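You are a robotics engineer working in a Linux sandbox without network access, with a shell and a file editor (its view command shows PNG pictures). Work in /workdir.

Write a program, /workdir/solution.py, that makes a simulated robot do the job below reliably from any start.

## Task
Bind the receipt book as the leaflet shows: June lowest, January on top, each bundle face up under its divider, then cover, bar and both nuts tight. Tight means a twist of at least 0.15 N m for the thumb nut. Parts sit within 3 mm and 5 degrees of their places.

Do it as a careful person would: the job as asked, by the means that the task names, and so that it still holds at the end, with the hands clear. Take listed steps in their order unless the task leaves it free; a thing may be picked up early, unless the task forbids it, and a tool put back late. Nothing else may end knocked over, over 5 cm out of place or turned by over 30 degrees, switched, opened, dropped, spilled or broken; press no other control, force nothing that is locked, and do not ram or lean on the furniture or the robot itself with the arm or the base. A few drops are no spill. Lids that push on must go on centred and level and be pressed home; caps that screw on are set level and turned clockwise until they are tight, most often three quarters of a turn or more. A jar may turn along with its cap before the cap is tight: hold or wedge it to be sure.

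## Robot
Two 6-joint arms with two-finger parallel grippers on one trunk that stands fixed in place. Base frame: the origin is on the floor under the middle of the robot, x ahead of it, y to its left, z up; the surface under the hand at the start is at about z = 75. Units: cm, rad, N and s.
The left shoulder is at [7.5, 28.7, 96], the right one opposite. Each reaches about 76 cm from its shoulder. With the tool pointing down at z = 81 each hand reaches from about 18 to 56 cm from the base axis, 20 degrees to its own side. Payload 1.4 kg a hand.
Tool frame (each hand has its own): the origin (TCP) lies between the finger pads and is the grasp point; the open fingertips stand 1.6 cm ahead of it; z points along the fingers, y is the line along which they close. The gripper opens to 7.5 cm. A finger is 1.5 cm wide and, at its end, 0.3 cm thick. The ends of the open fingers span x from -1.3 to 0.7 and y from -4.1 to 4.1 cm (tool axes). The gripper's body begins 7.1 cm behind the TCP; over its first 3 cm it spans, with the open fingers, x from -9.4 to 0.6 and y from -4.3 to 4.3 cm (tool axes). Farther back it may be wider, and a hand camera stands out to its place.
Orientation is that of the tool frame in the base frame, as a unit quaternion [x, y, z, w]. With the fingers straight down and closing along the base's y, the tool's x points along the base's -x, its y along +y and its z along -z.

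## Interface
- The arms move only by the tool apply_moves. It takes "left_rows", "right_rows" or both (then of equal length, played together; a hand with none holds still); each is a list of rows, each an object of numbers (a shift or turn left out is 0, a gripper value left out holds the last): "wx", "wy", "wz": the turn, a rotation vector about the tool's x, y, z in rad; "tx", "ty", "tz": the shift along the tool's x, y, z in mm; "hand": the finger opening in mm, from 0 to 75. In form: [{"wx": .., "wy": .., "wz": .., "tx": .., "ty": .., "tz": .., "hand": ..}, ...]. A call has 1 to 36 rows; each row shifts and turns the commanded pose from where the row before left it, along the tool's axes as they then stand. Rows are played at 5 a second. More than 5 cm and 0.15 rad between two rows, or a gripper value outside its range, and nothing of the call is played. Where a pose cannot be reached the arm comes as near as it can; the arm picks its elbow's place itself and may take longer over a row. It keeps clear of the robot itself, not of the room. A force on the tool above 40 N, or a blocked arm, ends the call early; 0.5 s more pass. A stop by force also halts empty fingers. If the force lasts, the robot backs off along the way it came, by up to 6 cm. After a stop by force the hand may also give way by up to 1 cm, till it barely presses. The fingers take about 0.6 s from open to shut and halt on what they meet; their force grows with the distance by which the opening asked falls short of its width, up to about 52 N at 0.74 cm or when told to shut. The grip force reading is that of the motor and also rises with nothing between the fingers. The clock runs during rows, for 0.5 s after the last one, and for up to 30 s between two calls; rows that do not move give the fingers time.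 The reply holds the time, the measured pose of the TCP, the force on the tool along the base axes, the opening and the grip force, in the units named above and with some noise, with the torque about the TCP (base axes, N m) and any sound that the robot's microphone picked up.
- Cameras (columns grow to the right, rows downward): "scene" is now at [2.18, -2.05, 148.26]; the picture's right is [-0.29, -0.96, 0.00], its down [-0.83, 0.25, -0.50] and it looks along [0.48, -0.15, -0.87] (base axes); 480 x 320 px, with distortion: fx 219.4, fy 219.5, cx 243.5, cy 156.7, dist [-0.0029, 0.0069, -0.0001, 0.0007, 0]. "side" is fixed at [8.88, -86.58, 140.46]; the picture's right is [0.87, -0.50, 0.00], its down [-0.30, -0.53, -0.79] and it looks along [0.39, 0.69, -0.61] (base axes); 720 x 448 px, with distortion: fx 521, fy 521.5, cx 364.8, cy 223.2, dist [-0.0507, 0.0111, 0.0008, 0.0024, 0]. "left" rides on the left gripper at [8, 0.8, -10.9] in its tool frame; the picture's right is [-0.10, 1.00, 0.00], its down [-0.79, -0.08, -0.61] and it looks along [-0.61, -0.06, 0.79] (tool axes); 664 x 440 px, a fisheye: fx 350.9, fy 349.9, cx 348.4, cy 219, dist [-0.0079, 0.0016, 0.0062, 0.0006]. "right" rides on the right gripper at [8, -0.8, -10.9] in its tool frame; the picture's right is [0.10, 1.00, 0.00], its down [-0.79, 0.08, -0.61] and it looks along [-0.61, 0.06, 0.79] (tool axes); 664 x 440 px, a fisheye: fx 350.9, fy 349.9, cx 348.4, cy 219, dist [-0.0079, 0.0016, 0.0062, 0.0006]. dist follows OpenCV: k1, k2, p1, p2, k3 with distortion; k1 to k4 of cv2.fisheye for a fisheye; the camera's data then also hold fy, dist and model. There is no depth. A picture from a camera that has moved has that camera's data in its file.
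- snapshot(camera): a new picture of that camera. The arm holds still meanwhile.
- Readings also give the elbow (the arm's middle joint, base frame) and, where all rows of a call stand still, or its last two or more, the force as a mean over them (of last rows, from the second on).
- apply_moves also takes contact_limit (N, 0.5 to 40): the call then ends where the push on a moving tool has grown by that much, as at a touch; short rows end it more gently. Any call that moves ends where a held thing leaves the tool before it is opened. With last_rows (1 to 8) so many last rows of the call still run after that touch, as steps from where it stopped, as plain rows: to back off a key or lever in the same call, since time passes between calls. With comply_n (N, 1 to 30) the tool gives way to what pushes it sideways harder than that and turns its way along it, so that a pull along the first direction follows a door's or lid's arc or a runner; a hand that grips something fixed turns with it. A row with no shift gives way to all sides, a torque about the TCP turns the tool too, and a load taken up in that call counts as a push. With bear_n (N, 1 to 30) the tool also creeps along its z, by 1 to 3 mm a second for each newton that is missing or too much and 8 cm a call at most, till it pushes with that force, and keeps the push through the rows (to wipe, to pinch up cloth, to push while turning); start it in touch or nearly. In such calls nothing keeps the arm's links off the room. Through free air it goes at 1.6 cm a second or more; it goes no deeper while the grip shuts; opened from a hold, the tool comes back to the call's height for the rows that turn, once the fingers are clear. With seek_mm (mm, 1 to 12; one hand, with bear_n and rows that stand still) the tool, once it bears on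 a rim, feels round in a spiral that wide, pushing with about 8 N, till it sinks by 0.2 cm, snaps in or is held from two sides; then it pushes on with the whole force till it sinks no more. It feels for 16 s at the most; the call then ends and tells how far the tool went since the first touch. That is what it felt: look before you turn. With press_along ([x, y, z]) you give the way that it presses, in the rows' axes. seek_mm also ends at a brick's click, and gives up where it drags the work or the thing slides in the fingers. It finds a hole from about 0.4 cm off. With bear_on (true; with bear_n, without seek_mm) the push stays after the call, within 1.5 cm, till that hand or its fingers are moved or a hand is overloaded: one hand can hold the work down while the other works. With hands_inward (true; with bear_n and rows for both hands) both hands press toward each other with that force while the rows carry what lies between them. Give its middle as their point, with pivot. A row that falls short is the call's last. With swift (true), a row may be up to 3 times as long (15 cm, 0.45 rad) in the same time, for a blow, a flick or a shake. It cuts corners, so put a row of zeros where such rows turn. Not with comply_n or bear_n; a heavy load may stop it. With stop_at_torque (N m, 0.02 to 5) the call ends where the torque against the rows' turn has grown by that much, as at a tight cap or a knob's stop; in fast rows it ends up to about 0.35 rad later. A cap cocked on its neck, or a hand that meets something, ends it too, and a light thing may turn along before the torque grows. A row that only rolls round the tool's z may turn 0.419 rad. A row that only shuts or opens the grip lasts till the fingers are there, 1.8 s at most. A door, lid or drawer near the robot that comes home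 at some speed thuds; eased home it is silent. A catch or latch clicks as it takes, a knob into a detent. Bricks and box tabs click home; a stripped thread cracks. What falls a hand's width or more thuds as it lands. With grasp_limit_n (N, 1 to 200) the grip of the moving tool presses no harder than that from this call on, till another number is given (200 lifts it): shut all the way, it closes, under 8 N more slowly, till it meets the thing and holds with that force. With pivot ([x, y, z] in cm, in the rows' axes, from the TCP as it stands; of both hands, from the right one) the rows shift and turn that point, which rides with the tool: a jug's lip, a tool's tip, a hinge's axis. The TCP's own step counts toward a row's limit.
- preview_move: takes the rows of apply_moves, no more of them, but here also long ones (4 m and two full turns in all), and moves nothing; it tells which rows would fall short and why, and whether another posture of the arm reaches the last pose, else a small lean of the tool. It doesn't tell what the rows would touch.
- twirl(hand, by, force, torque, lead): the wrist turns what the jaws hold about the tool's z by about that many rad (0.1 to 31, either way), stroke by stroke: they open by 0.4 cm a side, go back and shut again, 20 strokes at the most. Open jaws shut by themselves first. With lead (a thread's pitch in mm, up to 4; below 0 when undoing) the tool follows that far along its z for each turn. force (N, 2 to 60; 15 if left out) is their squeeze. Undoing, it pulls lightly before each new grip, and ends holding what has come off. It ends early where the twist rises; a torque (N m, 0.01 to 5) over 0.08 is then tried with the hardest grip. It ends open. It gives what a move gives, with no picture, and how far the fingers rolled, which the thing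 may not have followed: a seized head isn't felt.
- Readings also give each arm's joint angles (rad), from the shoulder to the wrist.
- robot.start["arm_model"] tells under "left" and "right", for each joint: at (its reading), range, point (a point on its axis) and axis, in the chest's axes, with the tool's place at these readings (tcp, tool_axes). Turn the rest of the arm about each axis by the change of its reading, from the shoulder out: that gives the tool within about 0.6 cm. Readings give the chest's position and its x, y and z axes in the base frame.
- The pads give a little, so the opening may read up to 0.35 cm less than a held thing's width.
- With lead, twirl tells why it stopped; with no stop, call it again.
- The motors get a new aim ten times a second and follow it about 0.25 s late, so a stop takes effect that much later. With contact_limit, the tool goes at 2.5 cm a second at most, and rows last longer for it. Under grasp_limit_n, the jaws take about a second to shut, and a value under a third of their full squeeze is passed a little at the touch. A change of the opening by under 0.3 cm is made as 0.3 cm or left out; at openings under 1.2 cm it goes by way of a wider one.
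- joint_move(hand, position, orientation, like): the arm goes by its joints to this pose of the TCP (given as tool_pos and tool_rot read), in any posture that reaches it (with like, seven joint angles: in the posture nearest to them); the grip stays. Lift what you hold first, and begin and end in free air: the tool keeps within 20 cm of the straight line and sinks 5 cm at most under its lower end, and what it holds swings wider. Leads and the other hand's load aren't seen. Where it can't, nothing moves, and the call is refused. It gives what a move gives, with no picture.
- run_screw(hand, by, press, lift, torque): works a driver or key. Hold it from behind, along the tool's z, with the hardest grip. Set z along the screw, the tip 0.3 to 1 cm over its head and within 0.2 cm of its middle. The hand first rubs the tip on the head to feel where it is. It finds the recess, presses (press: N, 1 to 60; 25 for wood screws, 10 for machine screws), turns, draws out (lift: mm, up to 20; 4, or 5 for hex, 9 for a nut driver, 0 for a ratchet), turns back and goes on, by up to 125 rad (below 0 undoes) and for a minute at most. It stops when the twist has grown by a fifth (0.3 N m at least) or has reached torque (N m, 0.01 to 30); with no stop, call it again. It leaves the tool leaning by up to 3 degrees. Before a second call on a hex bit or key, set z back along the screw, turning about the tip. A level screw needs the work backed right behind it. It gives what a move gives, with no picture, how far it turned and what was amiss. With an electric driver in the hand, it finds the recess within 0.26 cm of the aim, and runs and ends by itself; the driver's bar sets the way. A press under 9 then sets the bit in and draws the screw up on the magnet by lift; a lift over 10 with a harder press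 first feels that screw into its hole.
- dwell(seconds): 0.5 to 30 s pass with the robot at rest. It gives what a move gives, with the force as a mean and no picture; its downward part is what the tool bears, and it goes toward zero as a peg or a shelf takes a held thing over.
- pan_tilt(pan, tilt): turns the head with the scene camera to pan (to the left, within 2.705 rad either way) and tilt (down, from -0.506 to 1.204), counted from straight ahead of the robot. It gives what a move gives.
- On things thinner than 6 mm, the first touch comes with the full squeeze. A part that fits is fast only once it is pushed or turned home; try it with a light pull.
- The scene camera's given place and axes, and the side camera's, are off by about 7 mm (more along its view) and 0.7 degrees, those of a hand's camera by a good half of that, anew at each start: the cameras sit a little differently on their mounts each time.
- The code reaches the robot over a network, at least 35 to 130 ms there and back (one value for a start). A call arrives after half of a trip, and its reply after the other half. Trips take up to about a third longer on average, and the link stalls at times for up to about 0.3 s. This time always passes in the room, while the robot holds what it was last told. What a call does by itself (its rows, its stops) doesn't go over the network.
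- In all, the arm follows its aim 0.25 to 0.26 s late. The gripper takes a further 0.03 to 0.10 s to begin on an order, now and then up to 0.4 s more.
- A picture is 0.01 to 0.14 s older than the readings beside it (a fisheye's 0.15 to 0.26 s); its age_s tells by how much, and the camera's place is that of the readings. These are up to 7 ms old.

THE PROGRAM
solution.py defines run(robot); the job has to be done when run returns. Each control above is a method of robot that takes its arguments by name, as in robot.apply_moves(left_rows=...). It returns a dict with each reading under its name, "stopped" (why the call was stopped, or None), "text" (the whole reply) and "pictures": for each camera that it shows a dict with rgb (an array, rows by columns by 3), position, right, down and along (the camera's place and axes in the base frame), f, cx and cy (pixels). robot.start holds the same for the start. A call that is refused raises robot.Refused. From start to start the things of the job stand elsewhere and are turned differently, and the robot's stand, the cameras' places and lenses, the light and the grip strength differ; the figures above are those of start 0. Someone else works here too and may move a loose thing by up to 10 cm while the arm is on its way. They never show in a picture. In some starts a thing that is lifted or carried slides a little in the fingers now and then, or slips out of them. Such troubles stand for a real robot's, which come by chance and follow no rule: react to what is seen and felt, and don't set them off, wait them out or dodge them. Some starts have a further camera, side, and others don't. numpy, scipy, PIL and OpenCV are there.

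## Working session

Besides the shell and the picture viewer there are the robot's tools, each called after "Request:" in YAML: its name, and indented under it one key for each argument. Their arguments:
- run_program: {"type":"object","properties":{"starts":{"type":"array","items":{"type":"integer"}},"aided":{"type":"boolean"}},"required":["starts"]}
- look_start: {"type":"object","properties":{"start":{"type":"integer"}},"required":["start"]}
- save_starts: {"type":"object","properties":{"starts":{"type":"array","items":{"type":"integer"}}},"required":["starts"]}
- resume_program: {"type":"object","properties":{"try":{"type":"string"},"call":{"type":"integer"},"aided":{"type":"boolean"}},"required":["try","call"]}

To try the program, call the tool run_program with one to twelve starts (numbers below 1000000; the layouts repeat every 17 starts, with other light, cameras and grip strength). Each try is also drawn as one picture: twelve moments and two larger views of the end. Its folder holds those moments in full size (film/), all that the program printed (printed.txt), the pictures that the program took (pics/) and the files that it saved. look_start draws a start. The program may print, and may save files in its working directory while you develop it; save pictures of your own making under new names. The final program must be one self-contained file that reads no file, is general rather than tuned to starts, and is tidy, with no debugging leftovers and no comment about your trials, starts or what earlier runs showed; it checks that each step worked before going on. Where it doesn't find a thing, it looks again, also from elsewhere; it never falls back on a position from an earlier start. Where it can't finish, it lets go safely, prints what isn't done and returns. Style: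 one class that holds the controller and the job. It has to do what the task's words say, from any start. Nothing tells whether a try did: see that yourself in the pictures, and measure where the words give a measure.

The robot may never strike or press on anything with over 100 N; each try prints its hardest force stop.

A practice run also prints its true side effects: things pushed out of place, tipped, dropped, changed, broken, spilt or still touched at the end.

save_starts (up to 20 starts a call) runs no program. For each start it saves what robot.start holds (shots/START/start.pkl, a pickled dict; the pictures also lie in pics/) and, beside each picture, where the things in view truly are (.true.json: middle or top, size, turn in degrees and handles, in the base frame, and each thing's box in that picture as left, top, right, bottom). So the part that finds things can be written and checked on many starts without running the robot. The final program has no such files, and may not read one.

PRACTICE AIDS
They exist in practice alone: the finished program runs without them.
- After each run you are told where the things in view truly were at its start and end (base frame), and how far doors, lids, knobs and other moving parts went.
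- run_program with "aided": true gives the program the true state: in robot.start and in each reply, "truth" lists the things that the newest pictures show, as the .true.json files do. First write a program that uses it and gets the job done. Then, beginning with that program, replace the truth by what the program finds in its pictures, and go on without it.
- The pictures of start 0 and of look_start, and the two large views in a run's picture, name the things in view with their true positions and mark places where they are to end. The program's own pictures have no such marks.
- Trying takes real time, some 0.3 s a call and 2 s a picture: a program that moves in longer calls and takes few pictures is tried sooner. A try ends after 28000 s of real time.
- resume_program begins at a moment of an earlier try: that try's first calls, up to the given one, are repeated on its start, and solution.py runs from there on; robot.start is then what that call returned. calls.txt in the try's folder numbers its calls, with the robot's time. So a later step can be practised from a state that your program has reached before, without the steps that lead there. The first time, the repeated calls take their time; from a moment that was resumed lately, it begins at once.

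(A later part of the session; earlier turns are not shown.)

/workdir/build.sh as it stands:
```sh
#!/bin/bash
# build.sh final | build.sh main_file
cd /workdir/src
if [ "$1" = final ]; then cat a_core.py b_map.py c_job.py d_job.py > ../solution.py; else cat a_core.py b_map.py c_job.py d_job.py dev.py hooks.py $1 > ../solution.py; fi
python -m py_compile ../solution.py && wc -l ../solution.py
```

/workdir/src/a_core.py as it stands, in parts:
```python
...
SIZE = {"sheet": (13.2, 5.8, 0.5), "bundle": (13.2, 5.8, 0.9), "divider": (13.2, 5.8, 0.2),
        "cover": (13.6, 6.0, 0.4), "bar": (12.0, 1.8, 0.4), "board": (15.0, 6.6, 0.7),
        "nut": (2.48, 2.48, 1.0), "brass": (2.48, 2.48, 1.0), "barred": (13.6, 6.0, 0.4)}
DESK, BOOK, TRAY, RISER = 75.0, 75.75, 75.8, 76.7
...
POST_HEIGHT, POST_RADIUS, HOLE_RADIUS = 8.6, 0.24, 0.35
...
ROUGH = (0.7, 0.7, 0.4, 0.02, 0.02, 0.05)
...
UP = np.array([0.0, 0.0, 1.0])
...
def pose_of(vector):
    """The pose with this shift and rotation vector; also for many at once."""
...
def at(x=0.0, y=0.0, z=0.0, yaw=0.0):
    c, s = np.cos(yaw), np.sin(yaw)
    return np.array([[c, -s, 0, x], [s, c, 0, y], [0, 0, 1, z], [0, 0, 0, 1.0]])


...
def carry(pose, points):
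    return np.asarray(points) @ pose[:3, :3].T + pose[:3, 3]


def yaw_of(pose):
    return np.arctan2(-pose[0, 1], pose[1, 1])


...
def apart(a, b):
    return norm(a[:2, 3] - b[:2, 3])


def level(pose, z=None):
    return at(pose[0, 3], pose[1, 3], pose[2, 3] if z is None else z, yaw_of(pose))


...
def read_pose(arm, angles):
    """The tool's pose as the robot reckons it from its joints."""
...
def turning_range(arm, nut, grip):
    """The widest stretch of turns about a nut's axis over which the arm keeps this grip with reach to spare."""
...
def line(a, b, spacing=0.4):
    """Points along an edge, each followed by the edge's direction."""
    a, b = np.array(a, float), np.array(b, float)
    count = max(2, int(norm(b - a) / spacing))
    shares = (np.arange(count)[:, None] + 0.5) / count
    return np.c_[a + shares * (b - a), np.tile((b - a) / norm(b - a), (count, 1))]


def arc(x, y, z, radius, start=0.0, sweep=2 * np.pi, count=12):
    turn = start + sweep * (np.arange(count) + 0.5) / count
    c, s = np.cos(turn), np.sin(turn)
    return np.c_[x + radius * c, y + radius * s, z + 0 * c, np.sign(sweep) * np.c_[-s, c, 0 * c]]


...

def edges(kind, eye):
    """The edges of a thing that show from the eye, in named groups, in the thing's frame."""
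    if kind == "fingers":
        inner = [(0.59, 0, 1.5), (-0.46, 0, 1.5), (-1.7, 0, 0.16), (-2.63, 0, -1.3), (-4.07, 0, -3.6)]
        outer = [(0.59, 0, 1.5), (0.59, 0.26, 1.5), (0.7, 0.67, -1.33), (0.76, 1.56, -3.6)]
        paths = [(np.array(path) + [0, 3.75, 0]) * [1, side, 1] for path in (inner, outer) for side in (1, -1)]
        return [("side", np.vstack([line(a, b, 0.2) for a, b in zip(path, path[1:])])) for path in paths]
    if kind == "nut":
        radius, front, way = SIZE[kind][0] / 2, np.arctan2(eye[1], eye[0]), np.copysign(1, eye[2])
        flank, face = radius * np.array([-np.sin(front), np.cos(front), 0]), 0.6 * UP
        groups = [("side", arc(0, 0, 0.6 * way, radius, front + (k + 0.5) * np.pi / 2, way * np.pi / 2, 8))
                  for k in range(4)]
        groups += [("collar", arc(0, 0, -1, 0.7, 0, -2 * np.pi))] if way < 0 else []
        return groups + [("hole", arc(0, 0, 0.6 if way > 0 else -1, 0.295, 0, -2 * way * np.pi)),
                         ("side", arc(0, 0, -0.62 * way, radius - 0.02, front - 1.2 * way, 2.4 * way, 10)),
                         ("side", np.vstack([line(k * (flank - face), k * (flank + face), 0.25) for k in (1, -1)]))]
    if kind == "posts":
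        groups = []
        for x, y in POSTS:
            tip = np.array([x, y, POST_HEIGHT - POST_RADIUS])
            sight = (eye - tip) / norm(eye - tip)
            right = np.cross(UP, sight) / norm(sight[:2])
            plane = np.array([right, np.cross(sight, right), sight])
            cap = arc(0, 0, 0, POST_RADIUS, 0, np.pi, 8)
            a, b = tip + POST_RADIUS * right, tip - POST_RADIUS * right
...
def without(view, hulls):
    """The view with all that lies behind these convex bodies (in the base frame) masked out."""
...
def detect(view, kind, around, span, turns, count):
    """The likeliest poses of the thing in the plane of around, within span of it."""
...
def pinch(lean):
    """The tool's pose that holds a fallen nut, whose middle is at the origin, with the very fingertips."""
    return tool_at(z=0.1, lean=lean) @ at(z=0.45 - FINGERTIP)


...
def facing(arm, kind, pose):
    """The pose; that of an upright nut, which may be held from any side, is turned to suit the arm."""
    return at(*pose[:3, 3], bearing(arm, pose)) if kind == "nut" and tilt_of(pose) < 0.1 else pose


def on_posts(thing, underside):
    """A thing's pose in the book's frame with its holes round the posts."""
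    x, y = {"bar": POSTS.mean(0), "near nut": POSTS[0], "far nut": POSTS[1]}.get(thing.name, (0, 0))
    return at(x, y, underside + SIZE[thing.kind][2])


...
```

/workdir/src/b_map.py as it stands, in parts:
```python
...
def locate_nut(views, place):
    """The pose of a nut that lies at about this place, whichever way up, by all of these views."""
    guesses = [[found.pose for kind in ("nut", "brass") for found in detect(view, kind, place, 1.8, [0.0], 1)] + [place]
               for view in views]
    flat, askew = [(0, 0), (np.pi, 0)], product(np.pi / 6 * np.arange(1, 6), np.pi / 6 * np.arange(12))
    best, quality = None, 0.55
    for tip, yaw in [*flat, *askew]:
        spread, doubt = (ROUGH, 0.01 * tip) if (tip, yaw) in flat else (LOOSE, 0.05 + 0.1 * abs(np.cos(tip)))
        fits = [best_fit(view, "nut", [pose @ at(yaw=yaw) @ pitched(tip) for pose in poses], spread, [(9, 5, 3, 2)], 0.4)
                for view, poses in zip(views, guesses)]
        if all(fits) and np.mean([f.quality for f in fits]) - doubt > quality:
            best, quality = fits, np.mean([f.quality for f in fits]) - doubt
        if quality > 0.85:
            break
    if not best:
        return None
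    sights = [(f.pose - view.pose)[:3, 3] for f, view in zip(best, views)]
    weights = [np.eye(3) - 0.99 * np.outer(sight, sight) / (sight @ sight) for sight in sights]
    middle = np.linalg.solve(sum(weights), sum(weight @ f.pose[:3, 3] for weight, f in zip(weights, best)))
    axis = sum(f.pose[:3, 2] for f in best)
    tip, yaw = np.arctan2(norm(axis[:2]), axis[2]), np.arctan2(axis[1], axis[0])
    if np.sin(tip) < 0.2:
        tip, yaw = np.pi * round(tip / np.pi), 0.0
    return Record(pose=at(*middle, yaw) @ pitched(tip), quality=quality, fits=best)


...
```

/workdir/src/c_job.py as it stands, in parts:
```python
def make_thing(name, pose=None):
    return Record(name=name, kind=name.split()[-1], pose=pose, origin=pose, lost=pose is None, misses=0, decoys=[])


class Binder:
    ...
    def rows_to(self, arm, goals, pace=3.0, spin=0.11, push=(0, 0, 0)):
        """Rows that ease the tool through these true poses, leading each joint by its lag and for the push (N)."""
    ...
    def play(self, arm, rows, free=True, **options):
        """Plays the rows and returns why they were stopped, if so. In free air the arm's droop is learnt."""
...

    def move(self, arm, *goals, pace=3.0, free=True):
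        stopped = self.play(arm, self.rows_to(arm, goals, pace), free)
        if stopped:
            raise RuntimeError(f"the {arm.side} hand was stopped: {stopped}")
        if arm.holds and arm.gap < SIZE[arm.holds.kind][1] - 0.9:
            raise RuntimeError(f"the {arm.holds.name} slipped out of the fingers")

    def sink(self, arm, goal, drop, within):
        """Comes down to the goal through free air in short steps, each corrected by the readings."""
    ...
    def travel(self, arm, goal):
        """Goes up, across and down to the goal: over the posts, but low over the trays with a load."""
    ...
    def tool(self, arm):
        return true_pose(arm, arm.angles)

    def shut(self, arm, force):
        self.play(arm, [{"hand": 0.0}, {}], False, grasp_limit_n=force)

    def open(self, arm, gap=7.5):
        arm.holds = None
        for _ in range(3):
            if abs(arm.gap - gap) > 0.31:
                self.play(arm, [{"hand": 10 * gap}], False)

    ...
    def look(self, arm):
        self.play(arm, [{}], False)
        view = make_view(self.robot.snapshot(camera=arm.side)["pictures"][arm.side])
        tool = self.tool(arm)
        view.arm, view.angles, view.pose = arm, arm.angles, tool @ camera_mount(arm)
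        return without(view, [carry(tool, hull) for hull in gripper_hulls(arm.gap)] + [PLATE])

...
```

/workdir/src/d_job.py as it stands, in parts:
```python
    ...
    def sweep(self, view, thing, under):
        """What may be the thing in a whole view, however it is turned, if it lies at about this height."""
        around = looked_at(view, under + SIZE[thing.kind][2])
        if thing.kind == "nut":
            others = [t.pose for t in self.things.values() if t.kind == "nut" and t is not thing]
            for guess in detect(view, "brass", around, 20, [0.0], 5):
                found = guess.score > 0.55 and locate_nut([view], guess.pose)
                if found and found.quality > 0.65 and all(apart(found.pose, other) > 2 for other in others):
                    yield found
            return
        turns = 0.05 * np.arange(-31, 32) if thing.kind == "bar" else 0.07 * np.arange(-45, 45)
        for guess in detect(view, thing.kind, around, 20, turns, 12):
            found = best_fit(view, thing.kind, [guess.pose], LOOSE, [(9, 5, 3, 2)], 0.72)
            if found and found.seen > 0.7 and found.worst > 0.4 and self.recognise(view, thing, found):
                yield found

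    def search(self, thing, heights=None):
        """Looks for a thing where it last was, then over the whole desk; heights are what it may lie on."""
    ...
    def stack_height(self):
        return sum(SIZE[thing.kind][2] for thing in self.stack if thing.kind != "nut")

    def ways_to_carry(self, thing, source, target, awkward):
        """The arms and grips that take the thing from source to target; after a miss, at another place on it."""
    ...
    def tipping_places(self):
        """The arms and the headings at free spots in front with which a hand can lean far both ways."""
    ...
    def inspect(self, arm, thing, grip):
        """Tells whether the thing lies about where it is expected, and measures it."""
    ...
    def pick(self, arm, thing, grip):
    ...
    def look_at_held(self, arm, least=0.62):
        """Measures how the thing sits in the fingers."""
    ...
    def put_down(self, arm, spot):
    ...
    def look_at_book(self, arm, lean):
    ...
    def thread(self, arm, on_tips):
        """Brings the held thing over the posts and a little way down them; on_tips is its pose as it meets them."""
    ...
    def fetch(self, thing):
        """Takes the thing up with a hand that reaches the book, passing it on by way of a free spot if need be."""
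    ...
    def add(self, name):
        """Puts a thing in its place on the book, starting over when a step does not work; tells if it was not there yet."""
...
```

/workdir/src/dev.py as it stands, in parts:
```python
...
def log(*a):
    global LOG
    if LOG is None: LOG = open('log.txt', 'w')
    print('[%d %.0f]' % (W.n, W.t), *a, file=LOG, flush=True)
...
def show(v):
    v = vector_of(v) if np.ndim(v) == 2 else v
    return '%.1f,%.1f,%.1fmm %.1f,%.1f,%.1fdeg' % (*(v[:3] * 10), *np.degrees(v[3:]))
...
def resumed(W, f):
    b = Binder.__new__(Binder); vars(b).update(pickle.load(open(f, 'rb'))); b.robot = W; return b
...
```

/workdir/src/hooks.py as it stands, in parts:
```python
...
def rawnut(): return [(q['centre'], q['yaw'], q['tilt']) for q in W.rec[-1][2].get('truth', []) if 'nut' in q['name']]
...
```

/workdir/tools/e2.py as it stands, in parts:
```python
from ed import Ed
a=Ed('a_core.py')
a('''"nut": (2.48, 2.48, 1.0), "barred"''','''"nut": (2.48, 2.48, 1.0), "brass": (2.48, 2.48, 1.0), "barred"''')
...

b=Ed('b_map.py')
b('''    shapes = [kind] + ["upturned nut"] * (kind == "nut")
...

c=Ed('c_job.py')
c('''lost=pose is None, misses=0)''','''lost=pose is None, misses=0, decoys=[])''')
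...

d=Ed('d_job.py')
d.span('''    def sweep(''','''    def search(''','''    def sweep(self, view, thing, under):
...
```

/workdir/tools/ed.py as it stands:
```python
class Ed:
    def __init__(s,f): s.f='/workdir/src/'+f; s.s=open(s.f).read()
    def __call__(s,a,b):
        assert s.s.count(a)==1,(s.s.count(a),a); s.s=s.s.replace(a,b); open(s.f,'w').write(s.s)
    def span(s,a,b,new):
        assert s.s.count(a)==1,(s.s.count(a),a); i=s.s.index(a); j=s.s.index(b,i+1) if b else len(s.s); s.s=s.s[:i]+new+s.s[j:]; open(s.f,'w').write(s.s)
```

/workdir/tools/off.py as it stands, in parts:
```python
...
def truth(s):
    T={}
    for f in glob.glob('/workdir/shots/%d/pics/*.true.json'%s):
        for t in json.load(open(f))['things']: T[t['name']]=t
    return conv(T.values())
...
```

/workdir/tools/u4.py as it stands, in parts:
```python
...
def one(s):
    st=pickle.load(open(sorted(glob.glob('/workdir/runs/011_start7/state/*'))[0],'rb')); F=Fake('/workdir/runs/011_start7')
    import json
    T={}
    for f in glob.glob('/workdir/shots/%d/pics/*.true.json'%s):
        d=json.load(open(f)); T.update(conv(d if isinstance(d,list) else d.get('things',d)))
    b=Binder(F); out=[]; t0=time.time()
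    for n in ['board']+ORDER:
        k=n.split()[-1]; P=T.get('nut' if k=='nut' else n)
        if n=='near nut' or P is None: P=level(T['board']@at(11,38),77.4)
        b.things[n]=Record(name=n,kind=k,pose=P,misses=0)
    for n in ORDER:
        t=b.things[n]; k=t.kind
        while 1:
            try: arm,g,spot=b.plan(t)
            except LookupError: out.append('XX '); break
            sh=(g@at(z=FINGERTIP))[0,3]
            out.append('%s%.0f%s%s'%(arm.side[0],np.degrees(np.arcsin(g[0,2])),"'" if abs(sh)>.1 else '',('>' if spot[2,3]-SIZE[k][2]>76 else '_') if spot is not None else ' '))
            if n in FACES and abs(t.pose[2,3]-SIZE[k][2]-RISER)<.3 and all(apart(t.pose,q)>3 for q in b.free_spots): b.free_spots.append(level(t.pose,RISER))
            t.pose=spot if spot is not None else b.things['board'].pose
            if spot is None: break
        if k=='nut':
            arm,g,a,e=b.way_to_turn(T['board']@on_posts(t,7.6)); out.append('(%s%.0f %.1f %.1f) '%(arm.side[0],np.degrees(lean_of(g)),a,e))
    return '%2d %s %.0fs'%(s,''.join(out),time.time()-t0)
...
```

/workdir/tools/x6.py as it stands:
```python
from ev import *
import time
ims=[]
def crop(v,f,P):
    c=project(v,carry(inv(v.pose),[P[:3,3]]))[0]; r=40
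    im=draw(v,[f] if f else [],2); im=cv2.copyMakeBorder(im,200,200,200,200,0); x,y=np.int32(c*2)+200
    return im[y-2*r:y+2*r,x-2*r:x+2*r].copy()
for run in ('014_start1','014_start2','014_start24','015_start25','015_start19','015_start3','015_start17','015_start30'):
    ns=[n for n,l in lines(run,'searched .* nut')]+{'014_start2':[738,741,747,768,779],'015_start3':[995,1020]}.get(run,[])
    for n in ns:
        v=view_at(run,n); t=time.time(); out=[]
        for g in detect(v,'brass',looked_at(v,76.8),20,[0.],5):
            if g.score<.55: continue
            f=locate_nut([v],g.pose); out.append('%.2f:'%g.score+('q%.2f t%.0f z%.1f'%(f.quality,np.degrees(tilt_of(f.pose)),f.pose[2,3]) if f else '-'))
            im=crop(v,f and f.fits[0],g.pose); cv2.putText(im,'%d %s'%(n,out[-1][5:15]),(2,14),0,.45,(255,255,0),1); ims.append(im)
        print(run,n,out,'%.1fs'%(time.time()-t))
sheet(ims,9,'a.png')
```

View /workdir/v/a.png

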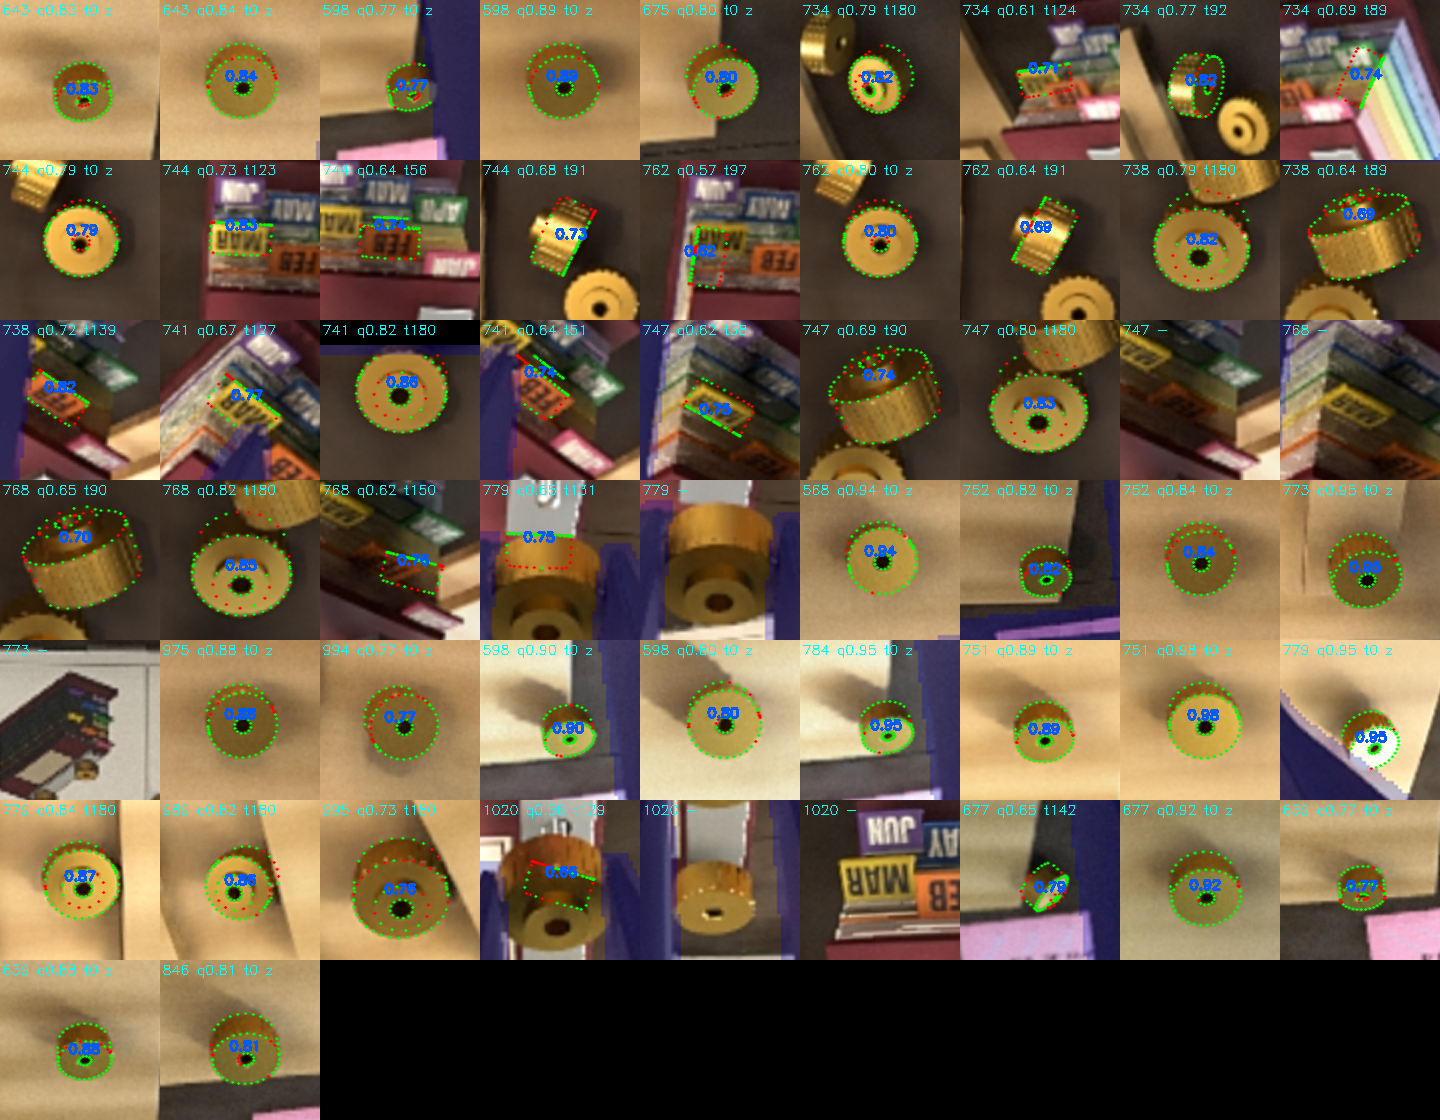

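```bash
cd /workdir/tools && cat > e3.py <<'E'
from ed import Ed
a=Ed('a_core.py')
a.span('''    if kind == "nut":
        radius, front, way''','''    if kind == "posts":''','''    if kind == "nut":
        return nut_edges(eye)
''')
a('''def edges(kind, eye):''','''def nut_edges(eye):
    radius, front, rise = SIZE["nut"][0] / 2, np.arctan2(eye[1], eye[0]), eye[2] / norm(eye)
    way, flank = np.copysign(1, rise), radius * np.array([-np.sin(front), np.cos(front), 0])
    groups = [arc(0, 0, -0.62 * way, radius - 0.02, front - 1.2 * way, 2.4 * way, 10),
              np.vstack([line(k * (flank - 0.6 * UP), k * (flank + 0.6 * UP), 0.25) for k in (1, -1)])]
    if abs(rise) > 0.25:
        groups += [arc(0, 0, 0.6 * way, radius, front + (k + 0.5) * np.pi / 2, way * np.pi / 2, 8) for k in range(4)]
        groups += [arc(0, 0, 0.6 if rise > 0 else -1, 0.295, 0, -2 * way * np.pi)]
    else:
        groups += [arc(0, 0, 0.6 * way, radius, front + 1.2 * way, -2.4 * way, 10)]
    if rise < 0.25:
        groups += [arc(0, 0, -1, 0.7, 0, -2 * np.pi)]
    return [("side", group) for group in groups]


def edges(kind, eye):''')
b=Ed('b_map.py')
b('(ROUGH, 0.01 * tip)','(ROUGH, 0.0)')
b('if quality > 0.85:','if tip and quality > 0.8:')
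d=Ed('d_job.py')
d('''            for guess in detect(view, "brass", around, 20, [0.0], 5):
                found = guess.score > 0.55 and locate_nut([view], guess.pose)
                if found and found.quality > 0.65 and all(apart(found.pose, other) > 2 for other in others):
                    yield found
''','''            # The book's yellow and orange dividers look brassy too.
            end = -6.8 if under > RISER else 7.0
            book = carry(self.things["board"].pose, list(product((-8.3, end), (-3.4, 3.4), (0, self.stack_height()))))
            for guess in detect(without(view, [book]), "brass", around, 20, [0.0], 5):
                found = guess.score > 0.55 and locate_nut([view], guess.pose)
                if found and found.quality > 0.6 and all(apart(found.pose, other) > 2 for other in others):
                    yield found
''')
c=Ed('c_job.py')
c('''    def move(self, arm, *goals, pace=3.0, free=True):
        stopped = self.play(arm, self.rows_to(arm, goals, pace), free)''','''    def move(self, arm, *goals, free=True, **speeds):
        stopped = self.play(arm, self.rows_to(arm, goals, **speeds), free)''')
E
python e3.py; python x6.py | grep "start2 \|start17"; cd ../runs; grep -h "hover (0.00 0.00)" 015_*/log.txt | grep true | sed -E 's/.*\) ([-0-9.,]+)mm.*true ([-0-9.,]+)mm.*/\1,\2/' | python -c "
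import sys,numpy as np
a=np.array([l.split(',') for l in sys.stdin],float); a=a[abs(a[:,3])<10]; print(len(a),a.mean(0).round(2),a.std(0).round(2))"; ls 015_start30/state 015_start19/state 015_start11/state | grep -i "nut\|tight\|March"; sed -n '/March divider/,+16p' 015_start11/log.txt | head -18 | cut -c1-150
```

```text
014_start2 598 ['0.92:q0.77 t0 z76.8', '0.81:q0.89 t0 z76.7'] 1.0s
014_start2 675 ['0.99:q0.80 t0 z76.8'] 1.0s
014_start2 734 ['1.10:q0.82 t180 z76.6', '1.06:-', '0.85:q0.77 t92 z76.8', '0.76:-'] 2.8s
014_start2 744 ['1.14:q0.79 t0 z76.6', '1.10:q0.67 t124 z76.9', '0.91:q0.66 t54 z77.0', '0.68:q0.55 t89 z76.8'] 3.8s
014_start2 762 ['1.30:q0.60 t51 z76.8', '1.14:q0.80 t0 z76.6', '0.72:q0.73 t91 z76.2'] 2.0s
014_start2 738 ['1.05:q0.82 t180 z76.1', '0.95:q0.64 t89 z76.5', '0.71:q0.72 t139 z76.9'] 2.0s
014_start2 741 ['1.20:q0.58 t56 z76.8', '1.02:q0.86 t180 z76.2', '0.79:-'] 2.0s
014_start2 747 ['1.21:q0.56 t38 z76.7', '1.08:q0.69 t90 z76.3', '1.02:q0.83 t180 z76.1', '0.81:-'] 2.9s
014_start2 768 ['1.37:-', '1.10:q0.65 t90 z76.3', '1.02:q0.85 t180 z76.0', '0.84:-'] 2.5s
014_start2 779 ['0.93:-', '0.79:-'] 1.9s
015_start17 677 ['0.95:q0.64 t37 z76.9', '0.92:q0.92 t0 z76.8'] 1.0s
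87 [ 0.02 -0.04  3.99 -0.01  0.15  4.93] [0.46 0.42 1.29 1.08 0.87 1.62]
0330_March_bundle.pkl
0385_March_divider.pkl
0297_March_bundle.pkl
0341_March_divider.pkl
0594_far_nut.pkl
0624_tighten.pkl
0779_near_nut.pkl
0972_tighten.pkl
1134_far_nut.pkl
1134_tighten.pkl
0283_March_bundle.pkl
0326_March_divider.pkl
0635_far_nut.pkl
0669_tighten.pkl
0734_tighten.pkl
0836_near_nut.pkl
[385 483] == March divider right lean 8 
[388 488]    inspect True 2.0,-0.6,-0.0mm 0.0,-0.0,-0.0deg
[395 496]    shut 5.76 6.6
[397 501]   ! apply_moves stopped in row 7 (right hand): the held thing left the tool; the commanded pose is now the measured one [('stopped in row 7 
[397 501] TROUBLE the right hand was stopped: stopped in row 7 (right hand): the held thing left the tool; the commanded pose is now the measured one
[406 512]    searched March divider 316.6,-339.9,770.8mm -0.2,-0.4,-0.4deg
[406 512] == March divider right lean 12 
[409 518]    book right top q 0.86 w 0.64 posts q 0.90 w 0.80 top-in-book -0.6,0.1,43.7mm 0.1,0.2,-0.2deg | 407.3,-124.5,757.7mm -0.0,-0.0,-1.1deg
[412 522]    inspect True 1.4,-0.4,1.4mm 0.2,0.4,-0.4deg
[419 532]    shut 5.78 6.1
[423 537]    held 2.0,0.8,2.5mm -0.8,-0.4,-0.3deg gap 5.78 q 0.91 w 0.64
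[429 542]    hover (0.00 0.00) 0.3,0.4,4.6mm 0.1,-0.1,0.0deg F [0.  0.2 0. ] true -0.5,0.1,6.0mm 0.0,0.0,1.0deg
[430 544]    down (0.00 0.00) 0.2,0.3,-5.6mm -0.1,-0.2,0.1deg F [0.4 0.1 1. ] 
[433 546]    held 2.6,0.9,3.0mm -2.5,19.6,0.2deg gap 5.78 q 0.85 w 0.64
[433 546]    threaded 0.07 posts q 0.45 -0.1,0.4,-0.0mm -0.0,-0.0,0.2deg
[433 546] TROUBLE the March divider is not on both posts
[438 554]    held 2.9,0.9,2.6mm -2.5,19.7,0.2deg gap 5.78 q 0.88 w 0.64
[446 562] == March divider right lean 12 
```

```bash
cd /workdir && grep -c "def nut_edges" src/a_core.py && grep -c "def plan_to_right" src/d_job.py && cat > src/m_exp.py <<'E'
def load(W, f):
    s = resumed(W, '/workdir/runs/' + f)
    for t in s.things.values(): t.decoys = []
    return s
def spoil(s, passes):
    nut = s.things.setdefault('far nut', make_thing('far nut')); s.search(nut)
    arm, place = [p for p in s.tipping_places() if p[0].side == 'left'][-1]
    grip = next(g for a, g in s.ways_to_carry(nut, nut.pose, place, False) if a is arm)
    s.inspect(arm, nut, grip); s.pick(arm, nut, grip); s.put_down(arm, facing(arm, 'nut', place @ at(z=1.)))
    for a, b in ((1., 1.3), (1.24, .8))[:passes]:
        s.move(arm, place @ at(z=4) @ pinch(-.7)); s.sink(arm, place @ at(z=a + .3) @ pinch(-.7), 1.2, .2); s.move(arm, place @ at(z=a) @ pinch(-.7), pace=.5, free=False)
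        s.shut(arm, 15); s.move(arm, place @ at(z=3) @ pinch(-.7), place @ at(z=3) @ pinch(.7), pace=1)
        s.sink(arm, place @ at(z=b + .5) @ pinch(.7), 1., .2); s.move(arm, place @ at(z=b) @ pinch(.7), pace=.5, free=False); s.open(arm, 4.3); s.move(arm, place @ at(z=4) @ pinch(.7))
        s.look(arm); log('spoiled', rawnut())
    nut.lost = True
def main(W):
    t = W.start['time_s']; log('t', t)
    if t < 600:
        s = load(W, '015_start11/state/0385_March_divider.pkl')
        for arm in s.arms: resync(s, arm)
        th = s.things['March divider']; s.free_spots.append(level(th.pose, RISER)); th.pose = at(31.66, -34, 77.08); s.book_seen_by = None
        s.add('March divider')
    elif abs(t - 739) < 6:
        s = load(W, '015_start19/state/0594_far_nut.pkl')
        spoil(s, 2)
        nut = s.things['far nut']; arm = s.fetch(nut); book = s.things['board'].pose
        tip = facing(arm, "nut", book @ on_posts(nut, POST_HEIGHT)); low, high = turning_range(arm, tip, arm.grip)
        tip = tip @ at(yaw=np.clip(-yaw_of(tip @ arm.grip), low, high)); s.travel(arm, at(z=1.6) @ tip @ arm.grip); s.look_at_held(arm)
        for off in ((.25, 0), (0, .3), (-.2, -.3), (-.15, .1), (0, 0)):
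            log('OFFSET', off); s.thread(arm, at(*off) @ tip); s.look(arm); log('board', show(W.truth['board']), rawnut())
            s.move(arm, at(z=2.5) @ s.tool(arm), pace=.3, free=False); s.look_at_held(arm)
    else:
        s = load(W, '015_start30/state/0635_far_nut.pkl'); s.add('far nut'); s.done.append('far nut'); s.look_at_book(s.arms[1], .2)
    log('END')
def resync(s, arm):
    F = pickle.load(open('/workdir/runs/015_start11/rec.pkl', 'rb'))[1][:406]; C = arm.command
    for k, kw, e in F[385:]:
        if k == 'apply_moves' and arm.side + '_rows' in kw:
            for r in kw[arm.side + '_rows']: C = C @ pose_of([r.get(a, 0) / 10 for a in ('tx', 'ty', 'tz')] + [r.get(a, 0) for a in ('wx', 'wy', 'wz')])
    s.play(arm, [{}], False); arm.aim = arm.angles; arm.command = read_pose(arm, arm.aim + arm.lag)
E
grep "^\[594 " runs/015_start19/log.txt | cut -c1-40; grep "^\[635 " runs/015_start30/log.txt | cut -c1-40; ./build.sh m_exp.py; cd tools; sed -i 's/misses=0)/misses=0,decoys=[])/; s/at(11,38),77.4)/at(11,38),76.8)/' u4.py; timeout 500 python u4.py
```

```text
1
1
[594 737]    book right top q 0.88 w 0.6
[635 770]    book right top q 0.92 w 0.7
1537 ../solution.py
 0 r12 r12 l24>r12 r12 l12>r12 r12 l12>r12 r12 r12 r12 l16>r12 r12 r16 r12 l16_r20 (r28 1.1 -1.1) l20_r16 (r12 1.1 -1.1)  8s
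 1 r12 r12 r16 r12 r16 r12 l32>r16 r12 r12 r12 l20>r12 r12 r20 r12 l12>r16 (r20 1.1 -1.1) l24>r12 (r12 1.1 -1.1)  6s
 2 r12 r12 r12 r12 l16 r12 l16 r12 r12 r12 l16 r12 r12 r12 l20 (r12 1.1 -1.1) l12 (r12 1.1 -1.1)  3s
 3 r16 r12 l12>r16 r12 l12>r16 r12 l12>r16 r12 r12 r12 l12>r12 r12 r12 r12 l16_r20 (r16 1.1 -1.1) l12 (r12 1.1 -1.1)  7s
 5 r12 r12 r12 r12 r12 r12 l24>r12 r12 r12 r12 l12>r12 r12 r12 r12 l12>r12 (r12 1.1 -1.1) l12>r12 (r12 1.1 -1.1)  5s
 7 l12 r12 l12 r12 l0 r12 l12 r0 l12 r12 l12 r12 r12 r12 l12 (r12 1.1 -1.1) l12 (r12 1.1 -1.1)  2s
 8 l12 r12 l12 r12 l12 r12 l12 r12 l12 r12 l12 r12 r12 r12 l12 (l12 1.2 -0.9) l12 (l12 1.4 -0.8)  3s
 9 l12 r12 l12 r12 l12 r12 l12 r12 l12 r12 l12 r12 r12 r12 l12 (r12 1.1 -1.1) l12 (r12 1.1 -1.1)  2s
11 r12 r12 r12 r12 l12>r12 r12 l12>r12 r12 r12 r12 l12>r12 r12 r12 r12 l16_r9 (r12 1.1 -1.1) l16 (r12 1.1 -1.1)  4s
13 l16 r12 l16 r12 l16 r12 l16 r12 r12 r12 l16 r12 r12 r12 l20 (r28 1.1 -1.1) l12 (r12 1.1 -1.1)  3s
16 l12 r16 l12 l12 l12 r16 l12 r16 l12 r16 l12 r16 r16 r20 l16 (l16 1.1 -1.1) l12 (l12 1.2 -0.9)  3s
```

Request:
resume_program:
  try: "015_start11"
  call: 406
  aided: true

```text
start 11: the program ran to its end; ended at 719 s after 176 calls; force stops 0; side effects: none; picture: runs/016_start11/film.png
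truly, at the start (base frame, cm): posted back board middle [40.5, -12.0, 79.7], turned -90.0 degrees; purple receipt bundle middle [28.8, 9.3, 77.1], turned -90.0 degrees; purple divider middle [44.6, -33.3, 76.8], turned -90.0 degrees; blue receipt bundle middle [45.2, 0.9, 77.1], turned -90.0 degrees; blue divider middle [28.2, -24.9, 76.8], turned -90.0 degrees; green receipt bundle middle [28.8, 17.7, 77.1], turned -90.0 degrees; green divider middle [44.6, -41.7, 76.8], turned -90.0 degrees; yellow receipt bundle middle [45.2, 17.7, 77.1], turned -90.0 degrees; yellow divider middle [28.2, -41.7, 76.8], turned -90.0 degrees; orange receipt bundle middle [28.8, 0.9, 77.1], turned -90.0 degrees; orange divider middle [44.6, -24.9, 76.8], turned -90.0 degrees; pink receipt bundle middle [45.2, 9.3, 77.1], turned -90.0 degrees; pink divider middle [28.2, -33.3, 76.8], turned -90.0 degrees; book cover middle [45.2, -50.1, 76.9], turned -90.0 degrees; press bar middle [28.8, -50.1, 76.9], turned -90.0 degrees; thumb nut middle [32.0, 26.1, 76.6], turned -90.0 degrees
truly, at the end (base frame, cm): posted back board middle [40.6, -12.0, 79.7], turned -91.0 degrees; purple receipt bundle middle [41.1, -11.9, 76.2], turned -91.0 degrees; purple divider middle [40.6, -12.0, 76.8], turned -90.0 degrees; blue receipt bundle middle [41.2, -11.9, 77.3], turned -91.0 degrees; blue divider middle [40.6, -12.0, 77.9], turned -90.0 degrees; green receipt bundle middle [41.2, -12.0, 78.4], turned -90.0 degrees; green divider middle [40.6, -12.0, 79.0], turned -90.0 degrees; yellow receipt bundle middle [41.2, -11.9, 79.5], turned -90.0 degrees; yellow divider middle [40.6, -12.1, 80.1], turned -91.0 degrees; orange receipt bundle middle [28.8, 0.9, 77.1], turned -90.0 degrees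; orange divider middle [44.6, -24.9, 76.8], turned -90.0 degrees; pink receipt bundle middle [45.2, 9.3, 77.1], turned -90.0 degrees; pink divider middle [41.4, 1.0, 77.3], turned -90.0 degrees; book cover middle [45.2, -50.1, 76.9], turned -90.0 degrees; press bar middle [28.8, -50.1, 76.9], turned -90.0 degrees; thumb nut middle [32.0, 26.1, 76.6], turned -90.0 degrees
```

Request:
resume_program:
  try: "015_start19"
  call: 594
  aided: true

```text
start 19: the program ran to its end; ended at 1292 s after 323 calls; force stops 0; side effects: book nut0 is still touched; picture: runs/017_start19/film.png
truly, at the start (base frame, cm): posted back board middle [40.5, -7.0, 79.7], turned -90.0 degrees; purple receipt bundle middle [28.0, 13.9, 77.1], turned -90.0 degrees; purple divider middle [44.6, -28.3, 76.8], turned -90.0 degrees; blue receipt bundle middle [44.4, 5.4, 77.1], turned -90.0 degrees; blue divider middle [28.2, -19.9, 76.8], turned -90.0 degrees; green receipt bundle middle [28.0, 22.3, 77.1], turned -90.0 degrees; green divider middle [44.6, -36.7, 76.8], turned -90.0 degrees; yellow receipt bundle middle [44.4, 22.2, 77.1], turned -90.0 degrees; yellow divider middle [28.2, -36.7, 76.8], turned -90.0 degrees; orange receipt bundle middle [28.0, 5.5, 77.1], turned -90.0 degrees; orange divider middle [44.6, -19.9, 76.8], turned -90.0 degrees; pink receipt bundle middle [44.4, 13.8, 77.1], turned -90.0 degrees; pink divider middle [28.2, -28.3, 76.8], turned -90.0 degrees; book cover middle [45.2, -45.1, 76.9], turned -90.0 degrees; press bar middle [28.8, -45.1, 76.9], turned -90.0 degrees; thumb nut middle [31.3, 30.7, 76.6], turned -90.0 degrees
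truly, at the end (base frame, cm): posted back board middle [40.6, -7.0, 79.7], turned -90.0 degrees; purple receipt bundle middle [41.1, -6.9, 76.2], turned -90.0 degrees; purple divider middle [40.6, -7.0, 76.8], turned -89.0 degrees; blue receipt bundle middle [41.1, -7.0, 77.3], turned -89.0 degrees; blue divider middle [40.4, -7.0, 77.9], turned -90.0 degrees; green receipt bundle middle [41.1, -7.0, 78.4], turned -89.0 degrees; green divider middle [40.6, -7.1, 79.0], turned -90.0 degrees; yellow receipt bundle middle [41.0, -7.0, 79.5], turned -90.0 degrees; yellow divider middle [40.4, -7.0, 80.1], turned -89.0 degrees; orange receipt bundle middle [41.1, -7.0, 80.6], turned -89.0 degrees; orange divider middle [40.4, -7.0, 81.2], turned -90.0 degrees; pink receipt bundle middle [41.2, -7.1, 81.7], turned -90.0 degrees; pink divider middle [40.5, -7.1, 82.3], turned -90.0 degrees; book cover middle [41.0, -7.1, 82.6], turned -90.0 degrees; press bar middle [41.2, -5.2, 83.0], turned -89.0 degrees; thumb nut middle [44.8, -5.4, 86.2], turned -37.0 degrees
RuntimeError: the far nut did not go onto the posts
```

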